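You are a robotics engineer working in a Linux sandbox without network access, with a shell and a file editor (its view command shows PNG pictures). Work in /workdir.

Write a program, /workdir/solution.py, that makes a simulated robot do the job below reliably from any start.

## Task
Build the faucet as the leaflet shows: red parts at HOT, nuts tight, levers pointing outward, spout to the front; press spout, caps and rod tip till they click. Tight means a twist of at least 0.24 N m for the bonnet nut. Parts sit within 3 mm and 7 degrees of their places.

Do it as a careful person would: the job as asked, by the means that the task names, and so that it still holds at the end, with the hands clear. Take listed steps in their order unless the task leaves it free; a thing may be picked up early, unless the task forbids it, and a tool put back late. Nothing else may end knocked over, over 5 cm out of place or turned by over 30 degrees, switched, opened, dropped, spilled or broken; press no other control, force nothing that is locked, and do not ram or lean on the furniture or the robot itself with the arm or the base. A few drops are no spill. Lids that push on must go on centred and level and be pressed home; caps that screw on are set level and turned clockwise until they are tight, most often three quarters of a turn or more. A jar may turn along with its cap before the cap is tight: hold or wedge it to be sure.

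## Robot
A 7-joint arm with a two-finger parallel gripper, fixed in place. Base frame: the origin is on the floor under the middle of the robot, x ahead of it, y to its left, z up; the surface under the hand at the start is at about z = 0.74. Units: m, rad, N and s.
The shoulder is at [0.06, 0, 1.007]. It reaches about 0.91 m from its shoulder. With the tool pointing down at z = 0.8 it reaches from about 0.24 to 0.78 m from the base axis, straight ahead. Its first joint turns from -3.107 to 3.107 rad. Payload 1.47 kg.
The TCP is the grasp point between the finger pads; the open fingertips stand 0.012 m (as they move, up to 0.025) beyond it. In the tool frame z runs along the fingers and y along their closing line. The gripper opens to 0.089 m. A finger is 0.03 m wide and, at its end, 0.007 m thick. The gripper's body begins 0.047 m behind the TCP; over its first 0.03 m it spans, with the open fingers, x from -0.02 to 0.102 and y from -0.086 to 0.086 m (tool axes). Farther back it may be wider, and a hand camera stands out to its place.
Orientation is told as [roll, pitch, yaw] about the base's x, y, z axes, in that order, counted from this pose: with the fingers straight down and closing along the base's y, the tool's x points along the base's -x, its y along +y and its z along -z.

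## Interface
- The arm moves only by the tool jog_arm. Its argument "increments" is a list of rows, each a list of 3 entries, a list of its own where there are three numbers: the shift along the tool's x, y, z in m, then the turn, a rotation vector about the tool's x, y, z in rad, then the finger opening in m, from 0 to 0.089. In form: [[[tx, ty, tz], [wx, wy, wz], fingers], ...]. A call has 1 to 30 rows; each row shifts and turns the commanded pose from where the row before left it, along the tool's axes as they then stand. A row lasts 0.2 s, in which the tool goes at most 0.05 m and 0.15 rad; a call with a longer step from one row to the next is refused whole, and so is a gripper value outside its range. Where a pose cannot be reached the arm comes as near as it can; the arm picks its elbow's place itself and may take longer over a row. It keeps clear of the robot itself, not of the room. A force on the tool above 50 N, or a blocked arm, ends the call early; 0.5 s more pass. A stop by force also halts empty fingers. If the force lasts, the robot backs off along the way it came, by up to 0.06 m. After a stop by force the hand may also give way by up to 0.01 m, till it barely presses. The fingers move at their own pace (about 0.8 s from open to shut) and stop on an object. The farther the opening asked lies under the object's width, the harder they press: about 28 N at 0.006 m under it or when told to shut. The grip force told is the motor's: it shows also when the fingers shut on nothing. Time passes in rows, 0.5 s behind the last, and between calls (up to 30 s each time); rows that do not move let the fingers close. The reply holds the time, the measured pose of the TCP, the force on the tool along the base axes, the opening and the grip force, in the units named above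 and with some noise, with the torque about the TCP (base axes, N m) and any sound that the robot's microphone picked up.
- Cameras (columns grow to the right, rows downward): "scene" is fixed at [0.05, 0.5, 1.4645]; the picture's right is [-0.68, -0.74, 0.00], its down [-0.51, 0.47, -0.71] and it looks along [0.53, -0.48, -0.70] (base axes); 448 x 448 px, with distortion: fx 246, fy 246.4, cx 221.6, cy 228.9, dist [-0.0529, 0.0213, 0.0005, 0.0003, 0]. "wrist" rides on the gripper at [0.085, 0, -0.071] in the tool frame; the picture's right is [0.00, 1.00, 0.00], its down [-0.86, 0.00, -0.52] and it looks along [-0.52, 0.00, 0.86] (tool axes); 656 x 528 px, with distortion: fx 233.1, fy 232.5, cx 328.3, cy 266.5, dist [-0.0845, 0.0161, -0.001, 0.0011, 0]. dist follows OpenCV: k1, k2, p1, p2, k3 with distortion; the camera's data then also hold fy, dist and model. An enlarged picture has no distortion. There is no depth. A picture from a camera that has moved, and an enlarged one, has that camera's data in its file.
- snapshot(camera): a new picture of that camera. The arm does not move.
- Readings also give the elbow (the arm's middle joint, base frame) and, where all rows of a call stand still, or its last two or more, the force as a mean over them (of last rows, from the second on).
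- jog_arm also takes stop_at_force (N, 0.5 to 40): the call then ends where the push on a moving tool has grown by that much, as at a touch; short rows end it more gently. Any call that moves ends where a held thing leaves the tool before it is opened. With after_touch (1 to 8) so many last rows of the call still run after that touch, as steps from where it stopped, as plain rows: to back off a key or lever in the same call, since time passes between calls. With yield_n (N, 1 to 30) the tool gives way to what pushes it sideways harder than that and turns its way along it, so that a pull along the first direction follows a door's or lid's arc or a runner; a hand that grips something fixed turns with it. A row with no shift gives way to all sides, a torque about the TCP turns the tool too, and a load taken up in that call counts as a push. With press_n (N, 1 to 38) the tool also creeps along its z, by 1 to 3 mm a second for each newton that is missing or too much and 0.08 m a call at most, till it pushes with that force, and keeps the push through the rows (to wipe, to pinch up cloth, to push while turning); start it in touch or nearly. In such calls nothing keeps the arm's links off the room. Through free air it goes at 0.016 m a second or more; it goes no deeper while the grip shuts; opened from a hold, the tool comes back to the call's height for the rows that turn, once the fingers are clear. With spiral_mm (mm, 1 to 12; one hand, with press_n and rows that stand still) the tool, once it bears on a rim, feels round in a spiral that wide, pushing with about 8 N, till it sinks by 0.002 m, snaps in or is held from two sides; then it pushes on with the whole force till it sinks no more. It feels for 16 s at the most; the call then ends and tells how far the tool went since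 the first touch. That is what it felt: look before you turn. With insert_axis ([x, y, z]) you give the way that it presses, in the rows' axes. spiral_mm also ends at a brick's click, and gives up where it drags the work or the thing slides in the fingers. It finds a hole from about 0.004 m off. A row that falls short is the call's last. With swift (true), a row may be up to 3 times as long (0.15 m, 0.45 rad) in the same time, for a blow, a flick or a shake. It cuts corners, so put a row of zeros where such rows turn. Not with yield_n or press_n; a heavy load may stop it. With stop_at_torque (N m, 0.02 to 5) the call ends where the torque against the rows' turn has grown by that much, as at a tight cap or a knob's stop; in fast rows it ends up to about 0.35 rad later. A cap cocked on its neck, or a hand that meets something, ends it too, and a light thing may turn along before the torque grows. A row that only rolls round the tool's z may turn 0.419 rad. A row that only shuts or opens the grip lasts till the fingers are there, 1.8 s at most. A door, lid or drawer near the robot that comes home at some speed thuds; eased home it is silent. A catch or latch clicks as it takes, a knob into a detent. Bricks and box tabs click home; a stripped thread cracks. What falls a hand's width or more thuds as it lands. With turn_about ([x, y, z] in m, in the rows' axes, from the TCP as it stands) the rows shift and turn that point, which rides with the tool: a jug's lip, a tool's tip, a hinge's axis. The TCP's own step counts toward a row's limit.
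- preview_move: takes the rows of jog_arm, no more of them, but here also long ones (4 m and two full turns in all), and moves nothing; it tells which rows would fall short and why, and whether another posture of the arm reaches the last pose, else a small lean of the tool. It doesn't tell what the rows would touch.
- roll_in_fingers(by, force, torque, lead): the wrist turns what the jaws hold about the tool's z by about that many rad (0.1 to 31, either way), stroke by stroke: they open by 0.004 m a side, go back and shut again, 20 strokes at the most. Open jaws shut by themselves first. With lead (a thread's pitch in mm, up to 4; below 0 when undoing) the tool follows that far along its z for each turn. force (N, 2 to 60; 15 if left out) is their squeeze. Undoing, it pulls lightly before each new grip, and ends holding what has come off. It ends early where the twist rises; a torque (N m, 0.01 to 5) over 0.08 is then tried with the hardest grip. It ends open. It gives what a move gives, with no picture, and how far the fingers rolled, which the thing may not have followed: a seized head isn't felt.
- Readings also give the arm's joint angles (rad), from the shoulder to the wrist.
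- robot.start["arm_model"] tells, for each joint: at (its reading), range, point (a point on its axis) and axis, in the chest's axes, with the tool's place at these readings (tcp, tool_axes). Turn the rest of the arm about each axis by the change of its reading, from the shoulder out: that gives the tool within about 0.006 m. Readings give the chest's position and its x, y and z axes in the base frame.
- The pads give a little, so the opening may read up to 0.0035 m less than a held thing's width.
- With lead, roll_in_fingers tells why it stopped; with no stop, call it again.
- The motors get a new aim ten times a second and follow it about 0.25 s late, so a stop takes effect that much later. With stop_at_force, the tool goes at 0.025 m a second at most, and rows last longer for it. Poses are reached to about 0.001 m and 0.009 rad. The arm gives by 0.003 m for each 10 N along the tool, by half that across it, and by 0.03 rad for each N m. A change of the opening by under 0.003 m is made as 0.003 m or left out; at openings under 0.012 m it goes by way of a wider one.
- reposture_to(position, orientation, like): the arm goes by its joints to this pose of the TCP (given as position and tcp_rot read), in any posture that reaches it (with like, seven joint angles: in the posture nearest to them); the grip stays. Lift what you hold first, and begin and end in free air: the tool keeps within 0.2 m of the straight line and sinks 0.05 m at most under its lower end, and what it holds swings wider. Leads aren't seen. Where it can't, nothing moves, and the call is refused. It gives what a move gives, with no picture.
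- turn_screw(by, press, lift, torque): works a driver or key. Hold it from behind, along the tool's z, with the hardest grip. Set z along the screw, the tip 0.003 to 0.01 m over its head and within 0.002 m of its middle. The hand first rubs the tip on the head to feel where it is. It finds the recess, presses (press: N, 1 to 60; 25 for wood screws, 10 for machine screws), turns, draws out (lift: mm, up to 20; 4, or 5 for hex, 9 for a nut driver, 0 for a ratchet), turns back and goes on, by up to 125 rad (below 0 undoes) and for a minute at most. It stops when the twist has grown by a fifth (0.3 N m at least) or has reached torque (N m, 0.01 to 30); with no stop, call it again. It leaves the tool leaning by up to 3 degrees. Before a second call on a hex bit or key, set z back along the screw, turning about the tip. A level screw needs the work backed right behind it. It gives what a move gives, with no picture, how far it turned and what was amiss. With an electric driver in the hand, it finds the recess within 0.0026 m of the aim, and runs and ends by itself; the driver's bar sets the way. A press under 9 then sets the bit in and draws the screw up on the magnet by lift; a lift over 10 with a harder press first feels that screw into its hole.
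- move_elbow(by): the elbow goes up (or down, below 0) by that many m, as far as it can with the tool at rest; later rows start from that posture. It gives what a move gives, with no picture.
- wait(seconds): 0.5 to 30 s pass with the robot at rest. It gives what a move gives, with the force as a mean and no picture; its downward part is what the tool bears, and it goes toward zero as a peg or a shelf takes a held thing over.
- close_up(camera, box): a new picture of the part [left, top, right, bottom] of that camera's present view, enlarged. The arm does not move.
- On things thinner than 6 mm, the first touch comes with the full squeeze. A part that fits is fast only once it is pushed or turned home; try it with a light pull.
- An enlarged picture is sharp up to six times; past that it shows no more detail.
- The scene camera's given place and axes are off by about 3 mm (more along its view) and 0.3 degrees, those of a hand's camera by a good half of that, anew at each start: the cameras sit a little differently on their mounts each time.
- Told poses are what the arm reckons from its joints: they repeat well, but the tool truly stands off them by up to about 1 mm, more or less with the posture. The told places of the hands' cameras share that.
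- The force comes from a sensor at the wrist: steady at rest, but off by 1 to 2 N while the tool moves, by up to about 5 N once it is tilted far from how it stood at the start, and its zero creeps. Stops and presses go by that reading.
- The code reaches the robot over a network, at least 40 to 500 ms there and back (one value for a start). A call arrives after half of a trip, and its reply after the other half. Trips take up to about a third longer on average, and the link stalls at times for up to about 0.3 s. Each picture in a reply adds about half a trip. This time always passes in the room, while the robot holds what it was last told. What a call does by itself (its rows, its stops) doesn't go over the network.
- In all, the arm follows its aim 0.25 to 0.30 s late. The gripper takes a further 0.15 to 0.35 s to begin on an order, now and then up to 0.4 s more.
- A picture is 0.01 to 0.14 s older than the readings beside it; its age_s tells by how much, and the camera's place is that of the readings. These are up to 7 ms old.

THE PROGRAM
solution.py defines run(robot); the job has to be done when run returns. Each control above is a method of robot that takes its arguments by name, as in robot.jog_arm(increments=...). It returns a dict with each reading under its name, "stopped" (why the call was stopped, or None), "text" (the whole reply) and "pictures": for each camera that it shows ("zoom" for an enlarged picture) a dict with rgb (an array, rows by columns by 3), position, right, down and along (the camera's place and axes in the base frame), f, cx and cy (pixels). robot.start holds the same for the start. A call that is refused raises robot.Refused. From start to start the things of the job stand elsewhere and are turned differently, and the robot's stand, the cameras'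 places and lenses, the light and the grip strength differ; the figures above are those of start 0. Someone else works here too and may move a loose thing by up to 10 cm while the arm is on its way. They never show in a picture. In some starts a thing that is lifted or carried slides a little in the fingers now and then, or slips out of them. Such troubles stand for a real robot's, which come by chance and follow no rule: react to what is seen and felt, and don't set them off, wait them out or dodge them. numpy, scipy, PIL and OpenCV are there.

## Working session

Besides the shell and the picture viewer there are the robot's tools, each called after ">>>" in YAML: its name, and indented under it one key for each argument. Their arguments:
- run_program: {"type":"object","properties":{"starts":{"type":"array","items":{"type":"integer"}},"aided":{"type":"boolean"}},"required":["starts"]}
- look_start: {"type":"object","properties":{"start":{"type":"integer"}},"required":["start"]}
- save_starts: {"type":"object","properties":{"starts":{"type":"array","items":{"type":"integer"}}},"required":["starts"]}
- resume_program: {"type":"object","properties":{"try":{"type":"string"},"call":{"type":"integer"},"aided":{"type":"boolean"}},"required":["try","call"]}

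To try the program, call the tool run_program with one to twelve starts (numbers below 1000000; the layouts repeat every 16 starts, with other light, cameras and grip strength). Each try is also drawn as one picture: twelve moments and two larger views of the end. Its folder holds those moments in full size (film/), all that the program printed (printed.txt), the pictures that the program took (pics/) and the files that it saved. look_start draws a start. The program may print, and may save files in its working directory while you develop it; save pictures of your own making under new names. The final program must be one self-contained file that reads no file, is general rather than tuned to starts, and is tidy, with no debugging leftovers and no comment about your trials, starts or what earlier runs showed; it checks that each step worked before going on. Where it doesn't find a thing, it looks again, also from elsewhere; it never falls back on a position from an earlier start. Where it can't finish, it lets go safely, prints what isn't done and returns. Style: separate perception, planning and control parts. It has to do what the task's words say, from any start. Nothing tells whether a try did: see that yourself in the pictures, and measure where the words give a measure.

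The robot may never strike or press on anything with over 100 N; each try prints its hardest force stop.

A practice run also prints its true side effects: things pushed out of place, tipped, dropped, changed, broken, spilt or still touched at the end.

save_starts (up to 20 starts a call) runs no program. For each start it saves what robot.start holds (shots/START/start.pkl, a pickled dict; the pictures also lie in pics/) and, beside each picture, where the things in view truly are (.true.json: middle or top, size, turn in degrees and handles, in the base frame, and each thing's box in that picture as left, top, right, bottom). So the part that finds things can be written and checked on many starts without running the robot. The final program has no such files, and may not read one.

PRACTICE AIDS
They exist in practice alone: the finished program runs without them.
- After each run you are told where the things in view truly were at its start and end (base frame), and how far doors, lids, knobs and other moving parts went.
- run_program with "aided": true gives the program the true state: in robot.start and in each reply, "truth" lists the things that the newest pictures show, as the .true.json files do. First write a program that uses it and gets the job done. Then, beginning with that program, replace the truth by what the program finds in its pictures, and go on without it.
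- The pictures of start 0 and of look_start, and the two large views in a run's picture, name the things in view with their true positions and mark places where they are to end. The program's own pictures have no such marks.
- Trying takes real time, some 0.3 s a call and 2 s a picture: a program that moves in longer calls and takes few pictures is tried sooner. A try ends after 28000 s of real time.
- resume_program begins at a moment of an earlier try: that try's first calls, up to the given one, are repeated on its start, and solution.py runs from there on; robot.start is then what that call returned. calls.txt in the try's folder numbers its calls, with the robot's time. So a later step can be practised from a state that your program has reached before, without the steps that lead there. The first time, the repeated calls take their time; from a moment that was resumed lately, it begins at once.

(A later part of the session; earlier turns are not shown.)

```bash
cd /workdir && cat src/c_search.py src/e_control.py
```

```text
@dataclass(eq=False)
class Part:
    kind: Kind
    pose: Pose
    score: float = 0.0
    sure: bool = False
    seated: bool = False

    @property
    def centre(self):
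        return self.pose(self.kind.mesh.centre)

    def overlaps(self, things):
        """Whether this part and one of the things would take up the same room."""
        mine = self.pose(self.kind.mesh.surface)
        for mesh, pose in things:
            other = pose(mesh.surface)
            top = max(min(mine[:, 2].max(), other[:, 2].max()), mine[:, 2].min(), other[:, 2].min())
            a, b = (cKDTree(points[points[:, 2] <= top, :2]) for points in (mine, other))
            if max((a.query(b.data)[0] < 2.5 * MM).mean(), (b.query(a.data)[0] < 2.5 * MM).mean()) > 0.35:
                return True
        return False


def colour_mask(view, colour, mat, things):
    """Where the picture shows one of the parts' colours, leaving out the known things."""
    here, around = (tints(cv2.medianBlur(view.rgb, size)) for size in (3, 101))
    red, blue, light = np.moveaxis(here - [*mat.tint[:2], 0], -1, 0)
    shade = light / np.maximum(around[..., 2], 0.01)
    odd = (np.linalg.norm((here - around)[..., :2], axis=-1) > 0.05) | (shade > 1.25) | (shade < 0.55)
    table = (np.linalg.norm((here - mat.table_tint)[..., :2], axis=-1) < 0.13) & (light > 0.6 * mat.table_tint[2])
    bare = (np.hypot(red, blue) < 0.05) & (abs(light / mat.tint[2] - 1) < 0.25)
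    hidden = mat.hides_deck(view)
    odd = hidden | odd & ~np.where(mat.covers(view.on_level(np.indices(view.size).T, mat.frame.t[2])), bare, table)
    masks = {"red": (red > 0.5) & (blue > -0.3),
             "blue": (blue > 0.3) & (red < 0.05),
             "brass": odd & (blue < np.interp(light, [0.7, 0.95], [-0.45, 0.15])),
             "black": odd & (light < 0.75 * mat.tint[2]) & (blue > -0.03),
             "wood": odd & (red > 0.26) & (red < 0.55) & (blue > -0.45),
             "dark": shade < 0.75,
             "chrome": odd}
    known = view.silhouette(thing for thing in (*things, *view.blockers) if thing[0] is not SLAB)
    free = ~known & (hidden | ~view.silhouette([(SLAB, mat.deck)]))
    return np.pad(cv2.GaussianBlur(np.float32(masks[colour] * free), (0, 0), 3)[1:-1, 1:-1], 1)


def attitudes(kind, tilts):
    """The poses in which a part rests on a level surface at some tilts in degrees, centred over the origin."""
    poses = []
    for tilt in tilts:
        sides = kind.sides if tilt % 180 == 0 else 1
        for yaw in np.arange(0, 360 / sides, 15) if sides else [0]:
            pose = Pose(R=turn(Z * yaw * DEG) @ turn(X * tilt * DEG))
            poses.append(pose.shifted(-pose(kind.mesh.centre) * [1, 1, 0] - Z * pose(kind.mesh.vertices)[:, 2].min()))
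    return poses


def marked(view, mask, points):
    """How many of the points show in the picture, and how many of those lie in the mask."""
    pixels = np.clip(np.round(view.project(points)).astype(int), 0, view.size - 1)
    return np.array([view.shows(points).sum(-1), mask[pixels[..., 1], pixels[..., 0]].sum(-1)])


def proposals(views, masks, marks, poses, spots, count):
    """Shifts the poses to those of the spots at which the pictures show the marks' colour."""
    seen, tally = [view.shows(spots, -30) for view in views], np.zeros((2, len(poses), len(spots)), np.float32)
    for k, pose in enumerate(poses):
        for view, mask, inside in zip(views, masks, seen):
            tally[:, k, inside] += marked(view, mask, spots[inside, None] + pose(marks))
    shares = tally[1] / (np.maximum(tally[0], len(marks)) + 1)
    found = []
    while len(found) < count and shares.max() > 0.25:
        k, spot = np.unravel_index(shares.argmax(), shares.shape)
        found.append(poses[k].shifted(spots[spot]))
        alike = [np.trace(pose.R.T @ poses[k].R) > 2.7 for pose in poses]
        shares[np.ix_(alike, np.linalg.norm(spots - spots[spot], axis=1) < 0.013)] = 0
    return found


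def leanings(mesh, pose, pivot, mat):
    """The pose as it would rest, and the ways in which it could lean over an edge of the mat or the deck there."""
    outward, distance = mat.nearest_edge(pose(mesh.centre))
    tilts = np.array([0, 6, 12, 17, 23, 31, 41] if distance < min(mesh.radius, 0.04) + 8 * MM else [0]) * DEG
    return [mat.rest(mesh, pose.turned(np.cross(Z, outward) * tilt, pivot)) for tilt in tilts]


def find_parts(views, kind, mat, spots, things, lying):
    """Candidates for upright or lying parts of a kind at the spots, scored by outline and colour."""
    colour, marks = kind.look(lying)
    masks = [colour_mask(view, colour, mat, things) for view in views]
    mesh = Mesh(*kind.mesh.stacks, *kind.holder.mesh.stacks) if kind.holder and not lying else kind.mesh
    spots, poses = np.c_[spots[:, :2], mat.height_at(spots)], attitudes(kind, kind.falls if lying else [0])
    turns, matches, found = np.array([-5, 0, 5] if kind.sides or lying else [0]) * DEG, [], []
    for rough in proposals(views, masks, marks, poses, spots, 300 if colour == "chrome" else 80):
        centre = rough(marks.mean(0))
        off_middle = np.array([abs(view.project(centre) / view.size - 0.5).max() for view in views])
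        showing = np.flatnonzero(off_middle <= max(off_middle.min(), 0.45))
        coarse = [views[k].coarse(centre, 0.9 * MM) for k in showing]
        poses = [pose for angle in turns for pose in leanings(mesh, rough.turned(Z * angle, centre), centre, mat)]
        for score, pose in search(coarse, mesh, poses, disc(0.009 + mesh.radius / 9, 1.1 * MM)):
            pose = mat.rest(mesh, pose)
            if mat.hover(mesh, pose) < (5 if lying else 3.5) * MM:
                matches.append((score, pose, showing, coarse))
                break
    for _, pose, showing, coarse in sorted(matches, key=lambda match: -match[0])[:4 * kind.count + 10]:
        spread = [0.003, 0.003, 0.0005, 0.03, 0.03, 0.1]
        pose, score = refine([views[k] for k in showing], mesh, pose, spread, reaches=(8, 5, 3, 3))
        coloured = max(marked(views[k], masks[k], pose(marks))[1] for k in showing)
        clear = np.mean([view.match(mesh, pose, np.zeros((1, 3)), 200) for view in coarse])
        found.append(Part(kind, pose, (score / 2 + clear) * min(0.7 + coloured / len(marks), 1)))
    return sorted(found, key=lambda part: -part.score)


def fit_nearby(view, mesh, pose):
    """The pose of a thing whose place is known to a few millimetres and whose height is known, and its score."""
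    found = search([view.coarse(pose.t, 0.3 * MM)], mesh, [pose], disc(3 * MM, 0.3 * MM))[0][1]
    return best(refine([view], mesh, start, [0.8 * MM, 0.8 * MM, 0, 0, 0, 0.015]) for start in (pose, found))


def best(fits):
    return max(fits, key=lambda fit: fit[1])


def fit_askew(views, mesh, poses, radius, heights):
    """The pose and score of a part that is propped up on something, tipped from one of the poses."""
    tips = [Z * 0] + [turn(Z * a) @ X * tilt * DEG for tilt in (9, 18, 28) for a in np.arange(8) * np.pi / 4]
    poses = [pose.turned(tip, pose(mesh.centre)) for tip in tips for pose in poses]
    shifts = (disc(radius, 1 * MM)[:, None] + np.arange(*heights, 1.3 * MM)[:, None] * Z).reshape(-1, 3)
    found = search([view.coarse(poses[0].t, 0.7 * MM) for view in views], mesh, poses, shifts)
    return best(refine(views, mesh, pose, [0.002, 0.002, 0.002, 0.08, 0.08, 0.1], reaches=(8, 5, 3))
                for _, pose in found[:4])


def fit_on_post(views, kind, seat):
    """The pose and score of a part that is on its post but may have stopped short or askew."""
    turns = np.arange(0, 360 / kind.sides, 15) * DEG if kind.sides else [0]
    return fit_askew(views, kind.mesh, [seat.turned(Z * angle) for angle in turns], 4 * MM, (-6 * MM, 32 * MM))


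def fit_in_hand(view, kind, hand, held):
    """The pose of a held part in the tool's frame, and its score. It may have slid and swung between the pads."""
    mesh, spread = kind.mesh, np.array([0.8 * MM, 0.5 * MM, 0.8 * MM, 0.01, 0.02, 0.02])
    pose, score = refine([view], mesh, hand @ held, spread, hand.R, reaches=(12, 6, 3))
    slides, pivot = disc(0.012, 0.6 * MM)[:, [0, 2, 1]] @ hand.R.T, held(Z * np.mean(kind.band) * MM)
    widest = 24 if score > 0.45 else 90
    poses = [hand @ held.turned(Y * angle * DEG, pivot) for angle in np.arange(-widest, widest + 1, 3)]
    for _, slid in search([view.coarse(pose(mesh.centre), 0.45 * MM)], mesh, poses, slides)[:3]:
        slid, slid_score = refine([view], mesh, slid, spread * [2, 1, 2, 1, 3, 1], hand.R, reaches=(8, 5, 3))
        if slid_score > score + 0.04:
            pose, score = slid, slid_score
    return hand.inverse() @ pose, score


def levelled(kind, pose, pivot):
    """The nearest pose in which the part would rest on a level surface."""
    tilt = min(abs(np.array([0, *kind.falls])) * DEG, key=lambda tilt: abs(tilt - pose.tilt))
    return pose.turned(unit(swing(Z, pose.axis)) * (tilt - pose.tilt), pivot)


def fit_resting(views, kind, guess, mat):
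    """The precise pose of a part that rests near a guessed pose, and the share of its outline that was found."""
    mesh, pivot = kind.mesh, guess(kind.marks.mean(0))
    level = levelled(kind, guess, pivot)
    turns = np.array([-8, -4, 0, 4, 8] if kind.sides or np.sin(level.tilt) > 0.5 else [0]) * DEG
    poses = [pose for angle in turns for pose in leanings(mesh, level.turned(Z * angle, pivot), pivot, mat)]
    coarse, fits = [view.coarse(pivot, 0.55 * MM) for view in views], []
    for _, pose in search(coarse, mesh, [guess, *poses], disc(0.012, 0.7 * MM))[:5]:
        loose = 0.06 if np.sin(pose.tilt) > 0.09 or kind.sides == 1 else 0.02
        pose, score = refine(views, mesh, pose, [0.003, 0.003, 0.001, loose, loose, 0.1], reaches=(8, 5, 3))
        fits.append((pose, score - max(mat.hover(mesh, pose) - 1.5 * MM, 0) / (30 * MM)))
    return best(fits)


def fit_loose(views, kind, guess, mat, things, fallen):
    """The pose and score of a loose part in close pictures. One that may have fallen is tried in all attitudes,
    and the one that explains the most edges wins."""
    def explained(fit):
        return (fit[1] - 0.3) * sum(len(np.unique(view.outline(mesh, fit[0], 900)[1] // 3, axis=0)) for view in views)

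    mesh, fits = kind.mesh, [fit_resting(views, kind, guess, mat)]
    if fits[0][1] > 0.55 and (kind.sides or not fallen):
        return fits[0]
    coarse, spots = [view.coarse(guess.t, 0.6 * MM) for view in views], guess(mesh.centre) + disc(0.03, 4 * MM)
    others = find_parts(coarse, kind, mat, spots, things, False)[:2]
    others += find_parts(coarse, kind, mat, spots, things, True)[:4] if fallen and kind.falls else []
    fits += [fit_resting(views, kind, other.pose, mat) for other in others]
    if fallen and best(fits)[1] < 0.6:
        starts = [levelled(kind, pose, pose(mesh.centre)) for pose, _ in sorted(fits, key=explained)]
        for start in {round(start.tilt, 1): start for start in starts}.values():
            pose, score = fit_askew(views, mesh, [start], 8 * MM, (-8 * MM, 12 * MM))
            fits.append((pose, score - 0.06))
    if fallen and kind.falls and not kind.sides:
        pose = max(fits, key=explained)[0]
        flipped = pose.turned(unit(swing(Z, pose.axis)) * np.pi, pose(mesh.centre))
        fits.append(fit_resting(views, kind, mat.rest(mesh, flipped), mat))
    return max(fits, key=explained)


# ======================================================================================================
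# Control
# ======================================================================================================

class Trouble(Exception):
    """A step did not go as planned."""


class Dropped(Trouble):
    """The part has left the fingers."""


class FellShort(Trouble):
    """The arm did not get to where it was sent."""


class Arm:
    """Moves the arm and the fingers, and keeps the latest readings."""
    GIVE = 0.6 * MM  # how far the tool yields to a newton

    def __init__(self, robot):
        self.robot, self.opening, self.holding, self.clicks = robot, WIDEST, None, 0
        self.zero = np.zeros(3)
        self.note(robot.start)

    def note(self, reply, aim=None):
        """Takes in a reply. The joints move in small jumps, so a small miss shifts the aim only in part."""
        self.reply, self.width = reply, reply["grip_width"]
        self.pose = Pose(reply["position"], Rotation.from_euler("xyz", reply["tcp_rot"]).as_matrix() @ DOWNWARD)
        self.force = np.array(reply.get("mean force", reply["contact_force"])) - self.zero
        self.clicks += any(word in str(reply.get("heard")) for word in ("snap", "click"))
        if aim is None or reply.get("stopped") or np.linalg.norm(self.pose.t - aim.t) > 1.3 * MM:
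            self.aim = self.pose
        else:
            self.aim = aim.shifted(0.5 * (self.pose.t - aim.t)).turned(0.5 * turn_vector(self.pose.R @ aim.R.T))
        if self.holding and self.width < max(self.holding - 6 * MM, self.holding / 2):
            self.holding = None
            raise Dropped("the part left the fingers")

    def command(self, control, aim=None, **arguments):
        try:
            self.note(control(**arguments), aim)
        except self.robot.Refused as refusal:
            raise Trouble(f"the robot refused a move ({refusal})") from refusal

    def rows(self, poses):
        return [[(a.R.T @ (b.t - a.t)).tolist(), turn_vector(a.R.T @ b.R).tolist(), float(self.opening)]
                for a, b in zip([self.aim, *poses], poses)]

    def near(self, pose, distance):
        return np.linalg.norm(self.pose.t - pose.t) < distance and np.trace(self.pose.R.T @ pose.R) > 2.998

    def follow(self, poses, **guards):
        """Runs through the poses. Returns False if the move was stopped on the way or fell short."""
        for k in range(0, len(poses), 30):
            batch = poses[k:k + 30]
            self.command(self.robot.jog_arm, batch[-1], increments=self.rows(batch), **guards)
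            if self.reply["stopped"] or not self.near(batch[-1], 4 * MM):
                return False
        return True

    def path(self, *waypoints, step=0.04):
        poses, here = [], self.aim
        roll = wrap(roll_of(here) + self.reply["joint angles"][6]) - self.reply["joint angles"][6]
        for there in waypoints:
            leg, roll = between(here, there, roll, step)
            poses, here = poses + leg, there
        return poses

    def move(self, *waypoints, step=0.04):
        """Moves through free air."""
        if self.follow(self.path(*waypoints, step=step)):
            return
        goal = waypoints[-1]
        if self.reply["stopped"] or np.linalg.norm(self.pose.t - goal.t) > 0.02 or not self.follow(self.path(goal)):
            raise FellShort(f"the arm fell short ({self.reply['stopped'] or 'out of reach'})")

    @property
    def wound_up(self):
        """The arm picks its elbow's place itself, and over many moves that may carry a joint to its stop."""
        return abs(self.reply["joint angles"][2]) > 1.4

    def unwind(self):
        """Goes high up and takes a posture with the elbow on top."""
        heading = np.clip(azimuth(self.pose.t), -1.6, 1.6)
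        home = lookout(heading)
        self.rise(max(1.0 - self.pose.t[2], 0.01))
        self.follow(self.path(home))
        self.command(self.robot.reposture_to, position=home.t.tolist(), like=[float(heading), 0, 0, 1.8, 0, 1.4, 0],
                     orientation=Rotation.from_matrix(home.R @ DOWNWARD).as_euler("xyz").tolist())

    def settle(self, goal, point=np.zeros(3)):
        """Brings a point of the tool's frame precisely to its place, and zeroes the force there."""
        for _ in range(4):
            self.move(goal)
            miss = goal.inverse()(self.pose(point))
            if np.linalg.norm(miss[:2] - point[:2]) < 0.4 * MM and abs(miss[2] - point[2]) < 0.8 * MM:
                break
        self.zero, self.force = self.zero + self.force, np.zeros(3)

    def feel(self, goal, force=4, step=1.5 * MM):
        """Moves gently to the goal. Returns False if the tool touched something on the way."""
        return self.follow(self.path(goal, step=step), stop_at_force=force) and np.linalg.norm(self.force) < force

    def press(self, force, until=lambda: False):
        """Pushes straight down with a rising force until `until` holds, then takes the load off again.
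        Under load the arm bends outward, which the steps take back."""
        line = commanded = self.aim
        outward = unit((line.t - SHOULDER) * [1, 1, 0])
        for _ in range(14 + int(force / 2)):
            load = self.force[2]
            if load > force - 1 or until():
                break
            down = np.clip((force - load) * self.GIVE, 1 * MM, 3.5 * MM if load > 3 else 2 * MM)
            aside = 0.7 * (line.t - self.pose.t + self.force * self.GIVE) * [1, 1, 0]
            aside -= outward * 0.3 * down * (load > 1.5)
            goal = self.aim.shifted(aside - Z * down).turned(0.7 * turn_vector(line.R @ self.pose.R.T))
            commanded = commanded @ self.aim.inverse() @ goal
            self.follow(self.path(goal, step=2 * MM))
            if self.reply["stopped"]:
                commanded = self.pose
                break
        rest = line.shifted(Z * (self.pose.t[2] - line.t[2]))
        self.aim = commanded
        self.follow(self.path(rest, step=4 * MM))

    def rise(self, height):
        self.follow(self.path(self.aim.shifted(Z * height), step=0.015))

    def back_off(self):
        """Lets go of whatever the fingers touch and draws the hand back."""
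        self.set_fingers(self.width + 8 * MM if self.opening < self.width - 1 * MM else self.opening)
        self.follow(self.path(self.aim.shifted(-self.aim.axis * 0.045), step=0.015))

    def set_fingers(self, opening):
        self.opening, self.holding = float(np.clip(opening, 0, WIDEST)), None
        self.follow([self.aim] * 2)

    def grip(self, width):
        """Shuts the fingers. Returns whether they stopped on a thing of that width."""
        self.set_fingers(0)
        if width - 4.5 * MM < self.width < width + 2.5 * MM:
            self.holding = self.width
        return bool(self.holding)

    def screw(self, pitch, torque):
        """Turns what lies between the fingers clockwise. Returns whether it came up tight."""
        for _ in range(6):
            self.command(self.robot.roll_in_fingers, by=12, force=25, torque=torque, lead=pitch)
            self.opening = self.width
            if "twist" in str(self.reply["stopped"]) and abs(self.reply["fingers rolled"]) < 0.15:
                return True
        return False
```

```bash
cd /workdir && cat src/d_planning.py
```

```text
# ======================================================================================================
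# Planning
# ======================================================================================================

SHOULDER = np.array([0.06, 0, 1.007])
DOWNWARD = np.diag([-1.0, 1, -1])


def azimuth(point):
    point = np.asarray(point)
    return np.arctan2(point[..., 1], point[..., 0] - SHOULDER[0])


def hand_pose(t, roll=0.0, lean=np.zeros(3)):
    """A tool pose: pointing down with its camera outward, then rolled about the vertical, then leaned."""
    return Pose(t, turn(lean) @ turn(Z * (azimuth(t) + np.pi + roll)) @ DOWNWARD)


def lookout(heading):
    """A tool pose high over the table."""
    return hand_pose([SHOULDER[0] + 0.47 * np.cos(heading), 0.47 * np.sin(heading), 1.1])


def lean_of(hand):
    return swing(-Z, hand.axis)


def roll_of(hand):
    side = hand.R[..., 0]
    level = side + (hand.axis - Z) * side[..., 2:] / np.maximum(1 - hand.axis[..., 2:], 1e-6)
    return wrap(np.arctan2(level[..., 1], level[..., 0]) - azimuth(hand.t))


def between(start, goal, roll, step):
    """Poses from start to goal that keep the last joint off its stops, and the roll at their end."""
    lean, last_lean, last_roll = lean_of(start), lean_of(goal), roll_of(goal)
    if abs(wrap(last_roll - roll)) < 0.2:
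        last_roll = roll + wrap(last_roll - roll)
    for count in itertools.count(1 + int(np.linalg.norm(goal.t - start.t) / step)):
        poses = [hand_pose(start.t + u * (goal.t - start.t), roll + u * (last_roll - roll),
                           lean + u * (last_lean - lean)) for u in np.linspace(0, 1, count + 1)]
        if all(np.trace(a.R.T @ b.R) > 1 + 2 * np.cos(0.14) for a, b in zip(poses, poses[1:])):
            return poses[1:], last_roll


def within_reach(hand):
    """The wrist's centre lies on a circle around the tool's axis; the arm has to span the way to it."""
    x, y, z = np.einsum("...ji,...j->i...", hand.R, SHOULDER - hand.t)
    span = np.hypot(np.hypot(x, y) - 0.076, z + 0.2467)
    return (0.2 < span) & (span < 0.635) & (abs(roll_of(hand)) < 2.25) & (hand.axis[..., 2] < -0.33)


def strain(hand):
    """A cost for how awkward it is for the arm to get to a pose from above; infinite where it cannot."""
    roll, lean = abs(roll_of(hand)), np.arccos(np.clip(-hand.axis[..., 2], -1, 1))
    cost = 0.1 * roll + np.maximum(roll - 1.8, 0) + 0.5 * lean + 1.5 * np.maximum(lean - 0.5, 0)
    return np.where(within_reach(hand) & within_reach(hand.shifted(0.03 * (Z - hand.axis))), cost, np.inf)


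def box_points(boxes, shares):
    """Points of the boxes, at the given shares of their extents."""
    shares = np.array(list(itertools.product(shares, repeat=3)))
    return (boxes[:, None, :, 0] + shares * np.diff(boxes)[:, None, :, 0]).reshape(-1, 3)


def gaps_to_boxes(points, boxes):
    """How far each point stays outside each box."""
    return np.maximum(boxes[:, :, 0] - points[:, None], points[:, None] - boxes[:, :, 1]).max(-1)


class Obstacles:
    """What the hand has to keep clear of: the table, the mat, the deck, the leaflet's board, and things."""

    def __init__(self, mat, deck, things):
        self.mat, self.deck, self.floor = mat, deck, mat.frame.t[2]
        self.points = np.vstack([np.zeros((1, 3))] + [pose(mesh.surface) for mesh, pose in things])
        depth, length = mat.half
        board = mat.frame @ Pose([depth, 0, -MAT_THICKNESS], turn(Y * 0.6))
        self.blocks = [(pose.inverse(), np.array(extents, float)) for pose, extents in (
            (mat.frame, [[(-2, 2), (-2, 2), (-1, -MAT_THICKNESS)], [(-depth, depth), (-length, length), (-1, 0)]]),
            (deck, [[(-x, x), (-y, y), (-1, z)] for x, y, z in DECK_BLOCKS]),
            (board, [[(0, 0.2), (-0.34, 0.34), (0, 0.33)]]))]

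    def room_at(self, spots):
        """How far spots are from the things, from the deck and from the mat's edges."""
        taken = cKDTree(np.vstack([self.points, self.deck(SLAB.surface)])[:, :2])
        return np.minimum(taken.query(spots[:, :2])[0], -beyond_edges(self.mat.frame, self.mat.half, spots).max(-1))

    def clearance(self, hand, opening):
        """The hand's least distance to the blocks and to the things. Its body counts as 5 mm thicker."""
        boxes = hand_boxes(opening) * MM
        boxes[8:] += [-5 * MM, 5 * MM]
        samples, near = hand(box_points(boxes, (0, 0.5, 1))), hand.inverse()(self.points)
        near = near[(abs(near[:, :2]) < 0.12).all(1) & (near[:, 2] < 0.05)]
        return (min(gaps_to_boxes(back(samples), extents).min() for back, extents in self.blocks),
                gaps_to_boxes(near, boxes).min(initial=0.02))

    def top_along(self, start, goal, width):
        """The height of the tallest thing within a strip between two points."""
        way, points = (goal - start)[:2], self.points[:, :2] - start[:2]
        share = np.clip(points @ way / (way @ way + 1e-9), 0, 1)
        inside = np.linalg.norm(points - share[:, None] * way, axis=1) < width
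        return self.points[inside, 2].max(initial=self.floor + 0.045)

    def hide(self, eye, point, radius):
        """Whether a thing stands in the line of sight to a ball."""
        sight = unit(eye - point)
        rays = self.points - point
        return bool(((np.linalg.norm(np.cross(rays, sight), axis=1) < 7 * MM) & (rays @ sight > radius)).any())


def plan_view(obstacles, mount, opening, point, radius, distance, roll, slant):
    """A tool pose from which the camera sees a ball, as near to the wished one as room and reach allow."""
    outward = np.cross(unit((point - SHOULDER) * [1, 1, 0]), Z)
    options = itertools.product((0, 0.2, 0.4, 0.6), (1, 1.25, 1.5), (0, 0.4, -0.4, 0.8, -0.8, 1.3, -1.3))
    fallback = None
    for lean, farther, aside in sorted(options, key=lambda o: 2 * o[0] + 3 * o[1] + abs(o[2])):
        hand = hand_pose(point, roll + aside, outward * lean)
        hand = hand.shifted(hand.R @ (distance * farther * np.array([np.sin(slant), 0, -np.cos(slant)]) - mount.t))
        if within_reach(hand) and min(obstacles.clearance(hand, opening)) > 0.012:
            if not obstacles.hide(hand(mount.t), point, radius):
                return hand
            fallback = fallback or hand
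    return fallback


def holds(kind):
    """Ways to have a part's axis between the pads: a cost, the fingers' lean from the axis, and a point of the
    axis by its height and by how far it lies off the pads' middle and behind their tips, in mm."""
    low, high = kind.band
    for lean, aside, rise in itertools.product(np.array([0, 8, -8, 16, -16, 24, -24, 33, -33, 45, -45]) * DEG,
                                               (0, 6, -6, 10.5, -10.5), (0, 1.5, 3.5, 7, 12)):
        touching = min(high - low - rise, (15 - aside * np.sign(lean)) / (abs(np.sin(lean)) + 1e-9))
        if touching > 4.4:
            yield 0.04 * abs(aside) + 0.03 * rise + 0.15 * max(9 - touching, 0), lean, low + rise, aside, 0
    along = np.linspace(low - high, high - low, 20) / 2
    for lean, side, aside, depth in itertools.product(np.arange(45, 158, 11.25) * DEG, (1, -1),
                                                      (0, 5, -5, 9, -9, 11.5, -11.5, 13), (1.4, 2.6, 4.5, 7, 11)):
        inset = np.minimum(15 - abs(aside + along * np.sin(lean)), depth + along * np.cos(lean))
        if (inset > 0).mean() * (high - low) > 4.4:
            firm = np.clip(inset / 4, 0, 1).mean() * (high - low)
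            yield (0.15 * max(9 - firm, 0) + 0.03 * max(16 - firm, 0) + 0.02 * abs(aside) + 0.03 * (11 - depth),
                   side * lean, (low + high) / 2, side * aside, depth)


def spins(kind):
    """The turns about its axis from which a part can be gripped."""
    return [upright([0, 0, 0], angle) for angle in np.arange(0, 360, 90 if kind.sides else 10) * DEG]


@cache
def grips(kind):
    """Ways to hold a part, as a stack of tool poses in the part's frame, and a cost for how poor each hold is.
    The spins of one hold follow each other."""
    costs, poses, turns = [], [], spins(kind)
    boxes = np.vstack([hand_boxes((kind.width + spare) * MM) for spare in (0, 14)]) * MM
    points = kind.mesh.surface[::len(kind.mesh.surface) // 500 + 1]
    for cost, lean, height, aside, depth in holds(kind):
        R = turn(Y * lean) @ DOWNWARD
        grip = Pose(Z * height * MM - R @ [aside * MM, 0, fingertips(kind.width * MM) - depth * MM], R)
        for spin in turns:
            pose = spin @ grip
            if kind.sides or spin is turns[0]:
                clear = gaps_to_boxes(pose.inverse()(points), boxes).min() > -0.8 * MM
            if clear:
                costs.append(cost + 2.5 * min(abs(lean), 0.8))
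                poses.append(pose)
    return Pose([pose.t for pose in poses], [pose.R for pose in poses]), np.array(costs)


def bottom(kind, pose):
    return pose(kind.mesh.vertices)[:, 2].min()


def grip_costs(obstacles, kind, pose):
    """The strain of each grip on a part at a pose; infinite where the hand would be in the ground."""
    hands = pose @ grips(kind)[0]
    corners = box_points(hand_boxes(kind.width * MM)[[0, 4, -1]] * MM, (0, 1))
    fit = (hands.R[:, 2] @ corners.T).min(1) + hands.t[:, 2] > min(obstacles.floor, bottom(kind, pose))
    costs = np.full(len(fit), np.inf)
    costs[fit] = strain(hands[fit])
    return costs


def fall_costs(kind, seats):
    """A cost for letting go of a part higher up than at the lowest of the seats."""
    heights = np.array([bottom(kind, seat) for seat in seats])
    return 0.05 * (heights - heights.min()) / MM


def room_for(obstacles, kind, hand, margin=1.1 * MM):
    """A cost for the lack of room, and the finger opening, for taking or leaving a part with the hand at a pose.
    Returns None if the hand does not fit in."""
    width, options = kind.width * MM, []
    if obstacles.clearance(hand, width - 3 * MM)[0] < margin:
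        return None
    for spare, cost in ((14 * MM, 0), (8 * MM, 0.35)):
        if min(obstacles.clearance(hand, width + spare)) > margin:
            room = min(obstacles.clearance(hand.shifted(-hand.axis * 6 * MM), width + spare))
            options.append((cost + 0.25 * max(6 - room / MM, 0), width + spare))
    return min(options, default=None)


def plan_seat(obstacles, kind, grip, seats):
    """Which of the seats suits a held part best, and the opening to let go with. None if none does."""
    turns = [Pose()] if kind.sides else spins(kind)
    options = [(strain(seat @ spin @ grip) + fall, seat @ spin)
               for seat, fall in zip(seats, fall_costs(kind, seats)) for spin in turns]
    plan, limit = None, np.inf
    for cost, seat in sorted(options, key=lambda option: option[0]):
        room = cost < limit and room_for(obstacles, kind, seat @ grip, margin=-1 * MM)
        if room and cost + room[0] < limit:
            plan, limit = (seat, room[1]), cost + room[0]
    return plan


@dataclass
class Transfer:
    """How to take a part, and the seats that it is taken for."""
    cost: float
    grip: Pose
    opening: float
    seats: list


def plan_transfer(obstacles, kind, pose, seats, shunned=(), limit=np.inf):
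    """The best way to take a part so that it can be brought to one of the seats; a round part may arrive in any
    spin. Hand orientations near the shunned ones cost extra. Returns None if no way costs less than the limit."""
    @cache
    def arrival(hold):
        options = at_seats[:, hold]
        for index in np.argsort(options, axis=None)[:16]:
            seat, spin = divmod(index, alike)
            if options[seat, spin] < np.inf and room_for(obstacles, kind, seats[seat] @ stack[hold * alike + spin]):
                return options[seat, spin]
        return np.inf

    if not seats:
        return None
    (stack, costs), alike, transfer = grips(kind), 1 if kind.sides else len(spins(kind)), None
    at_seats = np.array([(grip_costs(obstacles, kind, seat) + fall).reshape(-1, alike)
                         for seat, fall in zip(seats, fall_costs(kind, seats))], np.float32)
    costs = costs + grip_costs(obstacles, kind, pose)
    for hand in shunned:
        costs += ((pose.R @ stack.R) * hand.R).sum((1, 2)) > 1 + 2 * np.cos(25 * DEG)
    least = costs + np.repeat(at_seats.min((0, 2)), alike)
    for k in np.argsort(least):
        if least[k] >= limit:
            break
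        cost = costs[k] + arrival(k // alike)
        room = cost < limit and room_for(obstacles, kind, pose @ stack[k])
        if room and cost + room[0] < limit:
            transfer, limit = Transfer(cost + room[0], stack[k], room[1], seats), cost + room[0]
    return transfer


def releases(kind, rests):
    """Where a part may be let go to come to the rests: on the mat it can fall a little if the hand is in the way."""
    return [rest.shifted(Z * gap * MM) for rest in rests
            for gap in ([0] if kind.holder and rest.tilt < 0.1 else [0, 6, 12, 18])]


def plan_detour(obstacles, kind, pose, seats, rests):
    """The first transfer on a way to the seats that puts the part down at some of the rests, or None."""
    for _ in range(3):
        onward, limit = [], np.inf
        for rest in rests:
            transfer = plan_transfer(obstacles, kind, rest, seats, limit=limit)
            if transfer:
                onward, limit = [*onward, (transfer.cost, rest)], min(limit, transfer.cost + 0.5)
        good = [rest for cost, rest in onward if cost < limit]
        seats, rests = releases(kind, good), [rest for rest in rests if rest not in good]
        transfer = plan_transfer(obstacles, kind, pose, seats)
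        if transfer:
            return transfer
    return None


def plan_shove(obstacles, kind, pose):
    """Where the shut fingers start and end to shove a part into the open, or None.
    A lever that lies on its side is shoved across, so that it falls flat."""
    points, aim, plans = pose(kind.mesh.surface), pose(Z * np.mean(kind.band) * MM), []
    height = points[:, 2].min() + min(0.7 * np.ptp(points[:, 2]), 0.015) + fingertips(0)
    for angle in np.arange(0, 360, 15) * DEG:
        way = turn(Z * angle) @ X
        ahead = (points - aim)[abs((points - aim) @ np.cross(Z, way)) < 0.016] @ way
        spot = np.r_[(aim + way * (ahead.min() - 0.011))[:2], height]
        start = hand_pose(spot, wrap(angle + np.pi / 2 - azimuth(spot), np.pi))
        end = start.shifted(way * 0.03)
        useful = kind.mesh is not LEVER or abs(way @ pose.axis) > 0.9 * np.sin(pose.tilt) - 0.05
        if useful and all(within_reach(hand) and min(obstacles.clearance(hand, 0)) > MM for hand in (start, end)):
            room = [obstacles.room_at(points[::10] + way * step) for step in (0.012, 0.026)]
            plans.append((np.min(room) + np.mean(room), start, end))
    return max(plans, key=lambda plan: plan[0])[1:] if plans else None


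def free_spot(obstacles):
    """The place on the mat with the most room around it, rather near the robot than far."""
    mat = obstacles.mat
    spots = grid(mat.frame, *(np.arange(0.03 - half, half - 0.03, 0.01) for half in mat.half)).reshape(-1, 3)
    distances = np.linalg.norm((spots - SHOULDER)[:, :2], axis=1)
    return spots[np.argmax(obstacles.room_at(spots) - 0.3 * np.maximum(distances - 0.55, 0))]


def plan_way(obstacles, start, goal, opening, load=None):
    """Waypoints that go up, across above everything on the way, and down. `load` holds the points of a held
    part in the tool's frame. Near the end of the arm's reach the way up bends inward."""
    below = box_points(hand_boxes(opening) * MM, (0, 1))
    below = below if load is None else np.vstack([below, load])
    hang = max(-(below @ hand.R[2]).min() for hand in (start, *between(start, goal, roll_of(start), 1)[0]))
    height = obstacles.top_along(start.t, goal.t, 0.2) + hang + 0.018
    ends = []
    for hand in (start, goal):
        top = hand.shifted(Z * max(height - hand.t[2], 0))
        for _ in range(8):
            if within_reach(hand_pose(top.t, 0, lean_of(top))):
                break
            top = top.shifted(unit((SHOULDER - top.t) * [1, 1, 0]) * 0.01)
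        ends.append(top)
    return [*ends, goal]
```

```bash
cd /workdir && sed -n 1,300p src/f_job.py
```

```text
# ======================================================================================================
# The job: keeping track of the bench
# ======================================================================================================

class Bench:
    """Knows where everything is, and moves the camera about to find out."""

    def __init__(self, robot):
        self.robot, self.arm = robot, Arm(robot)
        self.eye = Eye(robot, self.arm)
        self.mat = self.deck = self.valves = None
        self.parts, self.fixtures = [], []
        self.leads = {}  # for each kind, the runners-up of the last search
        self.decoys = []  # kinds and places that looked right from afar but not from near
        self.shunned = []  # hand poses with which the present step has been tried
        self.toppled = {KINDS["spout"]}  # kinds of which a part may be lying

    def things(self, but=None):
        return self.fixtures + [(part.kind.mesh, part.pose) for part in self.parts if part is not but]

    def obstacles(self, but=None):
        return Obstacles(self.mat, self.deck, self.things(but))

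    def loose(self, kind):
        return [part for part in self.parts if part.kind is kind and not part.seated]

    def missing(self, kind):
        return kind.count - sum(part.kind is kind for part in self.parts)

    def place_deck(self, deck):
        self.deck, self.fixtures = deck, [(mesh, deck @ place) for mesh, place in FITTINGS.values()]

    def go(self, goal, part=None, held=None):
        """Takes the hand to the goal, over the things on the way."""
        arm, load, step = self.arm, part and held(part.kind.mesh.vertices), 0.025 if part else 0.04
        if arm.wound_up and not part:
            arm.unwind()
        try:
            arm.move(*plan_way(self.obstacles(part), arm.aim, goal, arm.opening, load), step=step)
        except FellShort:
            arm.unwind()
            arm.move(*plan_way(self.obstacles(part), arm.aim, goal, arm.opening, load), step=step)

    def see(self, mesh, pose, margin=0.012, but=None):
        """A picture of a thing from where the hand is now."""
        point = pose(mesh.centre)
        around = [(m, p) for m, p in self.things(but) if m is not mesh and np.linalg.norm(p(m.centre) - point) < 0.13]
        slab = [(SLAB, self.deck)] if point[2] < self.deck.t[2] + SLAB_TOP else []
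        return self.eye.look(point, mesh.radius + margin, around + slab)

    def approach(self, point, radius, distance, roll, slant=0.55):
        """Brings the camera to where it sees a ball around the point."""
        hand = plan_view(self.obstacles(), self.eye.mount, self.arm.opening, point, radius, distance, roll, slant)
        if hand is None:
            raise FellShort("there is no place to look from")
        self.go(hand)

    def find_deck(self):
        """Finds the mat and the deck on it, first with the scene's camera, then from above."""
        scene = View.of(self.robot.snapshot(camera="scene")["pictures"]["scene"])
        mat = find_mat(scene, TABLE_HEIGHT + MAT_THICKNESS)
        here = azimuth(mat.frame.t if mat else self.arm.pose.t)
        for heading in here + np.array([0, 0.3, -0.3, 0.7, -0.7, -1.2, -1.7]):
            self.arm.move(self.arm.aim.shifted(Z * max(1.06 - self.arm.aim.t[2], 0)), lookout(heading))
            view = self.eye.wide()
            self.mat = find_mat(view, TABLE_HEIGHT + MAT_THICKNESS)
            rough = self.mat and find_slab(view, self.mat)
            if rough:
                view = self.eye.look(rough.t, 0.15)
                deck, score = fit_deck(view, rough)
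                self.valves = red_side(view, deck)
                if score > 0.3 and self.valves:
                    return self.place_deck(deck)
        raise Trouble("the deck is not in sight")

    def touch_deck(self):
        """The height of the deck's foot, felt with the shut fingers on its top."""
        arm = self.arm
        arm.opening = 0.0
        spot = self.deck([0, 0.05, SLAB_TOP + fingertips(0)])
        hand = hand_pose(spot + Z * 8 * MM, wrap(self.deck.yaw - azimuth(spot)))
        self.go(hand)
        arm.settle(hand)
        if arm.feel(hand.shifted(-Z * 20 * MM), force=2.5, step=0.8 * MM):
            raise Trouble("the deck is not where it was seen")
        height = arm.pose.t[2] - fingertips(0) - SLAB_TOP
        arm.move(hand.shifted(Z * 0.04))
        arm.opening = WIDEST
        return height

    def calibrate(self):
        """Looks at the deck's fittings from all sides to learn how the camera sits on the hand."""
        height, sightings = self.touch_deck(), []
        plan = [("left", 0.18, -1.6, 0.6), ("left", 0.18, 0, 0.6), ("left", 0.18, 1.6, 0.6), ("stub", 0.3, 1.9, 0.3),
                ("stub", 0.18, 0.5, 0.6), ("stub", 0.3, -1.9, 0.5), ("right", 0.18, -1.6, 0.6),
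                ("right", 0.18, 0, 0.6), ("right", 0.18, 1.6, 0.6)]
        for name, distance, roll, slant in plan:
            mesh, place = FITTINGS[name]
            pose = self.deck @ place
            self.approach(pose(mesh.centre), mesh.radius, distance, roll, slant)
            view = self.see(mesh, pose, margin=0.008)
            pose = search([view.coarse(pose.t, 0.5 * MM)], mesh, [pose], disc(0.01, 0.7 * MM))[0][1]
            pose, score = refine([view], mesh, pose, [0.005, 0.005, 0.005, 0, 0, 0], reaches=(10, 5, 3, 3))
            if score > 0.55:
                sightings.append((self.arm.pose, place(mesh.centre), view.camera.inverse()(pose(mesh.centre))))
        if len(sightings) < 5:
            raise Trouble("the deck's fittings do not show clearly")
        self.eye.mount, deck = calibrate(sightings, self.eye.mount, self.deck, height)
        self.place_deck(deck)
        self.mat.frame.t[2] = deck.t[2]

    def overview(self, point, roll=0.0):
        self.arm.opening = WIDEST
        self.approach(point, 0.165, 0.4, wrap(self.deck.yaw - azimuth(point)) + roll, 0.35)
        return self.eye.look(point, 0.165)

    def rivals(self, part):
        """The things in whose place a part cannot be."""
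        return [thing for thing in self.things(part) if not part.kind.holder or thing[0] is not part.kind.holder.mesh]

    def plausible(self, part):
        return not part.overlaps(self.rivals(part)) and not any(
            kind is part.kind and np.linalg.norm(part.centre - at) < 0.015 for kind, at in self.decoys)

    def reject(self, part):
        self.parts = [other for other in self.parts if other is not part]
        self.decoys.append((part.kind, part.centre))

    def spot(self, views, spots, kinds):
        """Adds the missing parts that the pictures show at the spots."""
        for kind in filter(self.missing, kinds):
            known, fallen = self.rivals(Part(kind, Pose())), kind in self.toppled and kind.falls
            found = [part for lying in ([False, True] if fallen else [False])
                     for part in find_parts(views, kind, self.mat, spots, known, lying)]
            self.leads[kind] = []
            for part in sorted(found, key=lambda part: -part.score):
                if self.missing(kind) and part.score > 0.42 and self.plausible(part):
                    part.sure = part.score > 0.65 and not fallen
                    self.parts.append(part)
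                    self.note_holder(part)
                elif part.score > 0.33:
                    self.leads[kind].append(part)

    def note_holder(self, part):
        """A tall part that stands has its holder under it."""
        holder = part.kind.holder
        if holder and part.pose.tilt < 0.15 and part.sure and part.pose.t[2] < self.deck.t[2] + 0.01:
            beneath = [other for other in self.loose(holder) if np.linalg.norm(other.pose.t - part.pose.t) < 0.01]
            if beneath or self.missing(holder):
                self.parts = [other for other in self.parts if other not in beneath]
                self.parts.append(Part(holder, upright([*part.pose.t[:2], self.deck.t[2]]), sure=True))

    def survey(self, kinds, roll=0.0, reach=0.0):
        """Looks over the whole mat and the table around it, as far as `reach` more than usual."""
        (depth, length), frame, views = self.mat.half, self.mat.frame, []
        for x, y in ((-1, -1), (1, -1), (1, 0), (-1, 0), (-1, 1), (1, 1)):
            with suppress(FellShort):
                views.append(self.overview(frame([x * (depth * 0.6 + reach / 2), y * (length * 0.82 + reach), 0]), roll))
        if not views:
            raise Trouble("the arm cannot look over the mat")
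        if self.mat.table_tint is None:
            self.mat = trim_mat(views, self.mat, self.deck)
        xs = np.arange(-depth - 0.06 - reach / 2, depth + 0.035 + reach, 5 * MM)
        ys = np.arange(-length - 0.08 - reach, length + 0.08 + reach, 5 * MM)
        self.spot(views, grid(self.mat.frame, xs, ys).reshape(-1, 3), kinds)

    def verify(self, kind):
        """Takes a close look at doubtful parts of a kind, then at the leads. Returns whether all are known."""
        for part in self.loose(kind):
            if not part.sure:
                self.locate(part)
        for lead in itertools.islice(filter(self.plausible, self.leads.pop(kind, [])), 5):
            if self.missing(kind):
                self.parts.append(lead)
                self.locate(lead)
        return not self.missing(kind)

    def look_for(self, kind, point=None):
        """Looks for the missing parts of a kind, first around the point, then everywhere."""
        for roll in (0, 1.3) if point is not None else ():
            if self.verify(kind):
                return
            point = np.array([*point[:2], self.deck.t[2]])
            self.spot([self.overview(point, roll)], point + disc(0.14, 5 * MM), [kind])
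        for roll, reach in ((0.7, 0), (-0.7, 0.08), (0, 0.16)):
            if self.verify(kind):
                return
            self.toppled.add(kind)
            self.survey([kind], roll, reach)
        if not self.verify(kind):
            self.decoys.clear()

    def take_stock(self):
        """Finds all loose parts anew, and makes sure of the tall ones first."""
        self.parts = [part for part in self.parts if part.seated or part.kind.name not in KINDS]
        self.survey(KINDS.values())
        for kind in sorted(KINDS.values(), key=lambda kind: -kind.mesh.radius):
            self.look_for(kind)
        for spout in self.loose(KINDS["spout"]):
            self.look_for(PEG, spout.centre)

    def close_views(self, mesh, pose, but=None):
        """Pictures of a thing from two sides."""
        views, self.arm.opening = [], WIDEST
        for roll in (0.9, -0.9) if roll_of(self.arm.aim) > 0 else (-0.9, 0.9):
            self.approach(pose(mesh.centre), mesh.radius, 0.19 + 0.7 * mesh.radius, roll)
            views.append(self.see(mesh, pose, margin=0.016, but=but))
        return views

    def locate(self, part):
        """Measures a loose part. If it is not there, forgets it and returns False."""
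        kind, pose, score = part.kind, part.pose, 0.0
        with suppress(FellShort):
            views = self.close_views(kind.mesh, part.pose)
            pose, score = fit_loose(views, kind, part.pose, self.mat, self.rivals(part), kind in self.toppled)
        if score < (0.36 if kind.colour == "dark" and pose.tilt < 1 else 0.43):
            self.reject(part)
            return False
        part.pose, part.sure = pose, True
        self.note_holder(part)
        return True


# ======================================================================================================
# The job: the leaflet's steps
# ======================================================================================================

@dataclass
class Step:
    """A part and its place: the fitting, its foot's height over the mat in mm, and its headings on the deck."""
    kind: str
    fitting: str
    height: float
    headings: tuple = (0,)
    finish: str = None
    sinks: float = 0  # how far it goes down when it is screwed or pressed home
    catches: float = 4  # how far over its place it stops, at the least, when it misses its way

    def __str__(self):
        return f"{self.kind} ({self.fitting})"


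def leaflet(hot, cold):
    outward = {"left": (90,), "right": (-90,)}
    return [*(Step("ring", fitting, 20) for fitting in (hot, "stub", cold)),
            Step("red cartridge", hot, 24, (90, -90)), Step("blue cartridge", cold, 24, (90, -90)),
            *(Step("nut", valve, 40.9, finish="screw", sinks=4.7) for valve in (hot, cold)),
            *(Step("bell", valve, 30, catches=6) for valve in (hot, cold)),
            *(Step("lever", valve, 76, outward[valve], catches=8) for valve in (hot, cold)),
            Step("red cap", hot, 93.5, finish="push", sinks=1.5, catches=3.5),
            Step("blue cap", cold, 93.5, finish="push", sinks=1.5, catches=3.5),
            Step("rod", "guide", 20, catches=10),
            Step("tip", "guide", 106.6, finish="push", sinks=1.6, catches=3),
            Step("spout", "stub", 31.5, (180,), finish="press", sinks=1.5, catches=8)]


class Handler:
    """Takes one part, carries it and sets it down."""
    NUDGES = [(0, 0, 0), (0.8, 0, 0), (-0.8, 0, 0), (0, 0.7, 0), (0, -0.7, 0), (0, 0, 4), (0, 0, -4), (1.6, 0, 0),
              (-1.6, 0, 0), (0.8, 0.8, 0), (-0.8, -0.8, 0), (0.8, -0.8, 0), (-0.8, 0.8, 0)]

    def __init__(self, bench, part):
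        self.bench, self.arm, self.part, self.kind = bench, bench.arm, part, part.kind
        self.held = None  # the part's pose in the tool's frame

    def take(self, transfer):
        """Grips the part and lifts it."""
        bench, arm, part, kind = self.bench, self.arm, self.part, self.kind
        hand = part.pose @ transfer.grip
        back = fingertips(transfer.opening) - transfer.grip.inverse()(kind.mesh.vertices)[:, 2].min() + 0.018
        arm.opening = transfer.opening
        bench.shunned.append(hand)
        bench.go(hand.shifted(-hand.axis * back))
        pose, score = fit_nearby(bench.see(kind.mesh, part.pose), kind.mesh, part.pose)
        if score < 0.33:
            raise Trouble(f"the {kind.name} has moved")
        part.pose, hand = pose, pose @ transfer.grip
        arm.settle(hand.shifted(-hand.axis * (back - 0.012)))
        if not arm.feel(hand, step=3 * MM):
            if not arm.near(hand, 1.5 * MM):
                raise Trouble(f"something is in the way at the {kind.name}")
            arm.move(arm.aim.shifted(Z * 1 * MM))
        if not arm.grip(kind.width * MM):
            raise Trouble(f"the fingers missed the {kind.name}")
        held = arm.pose.inverse() @ part.pose
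        self.held = held.shifted(-Y * held([0, 0, kind.band[0] * MM])[1])
        arm.move(arm.aim.shifted(Z * 0.03), step=0.01)

    def look_in_hand(self):
        """Measures how the part sits in the fingers."""
        mesh, hand = self.kind.mesh, self.arm.pose
        view = self.bench.eye.look((hand @ self.held)(mesh.centre), mesh.radius + 0.008)
        held, score = fit_in_hand(view, self.kind, hand, self.held)
        if score < 0.33:
            raise Trouble(f"the {self.kind.name} does not show where it should be in the fingers")
        self.held, self.part.pose = held, hand @ held

    def carry(self, seats, entry):
```

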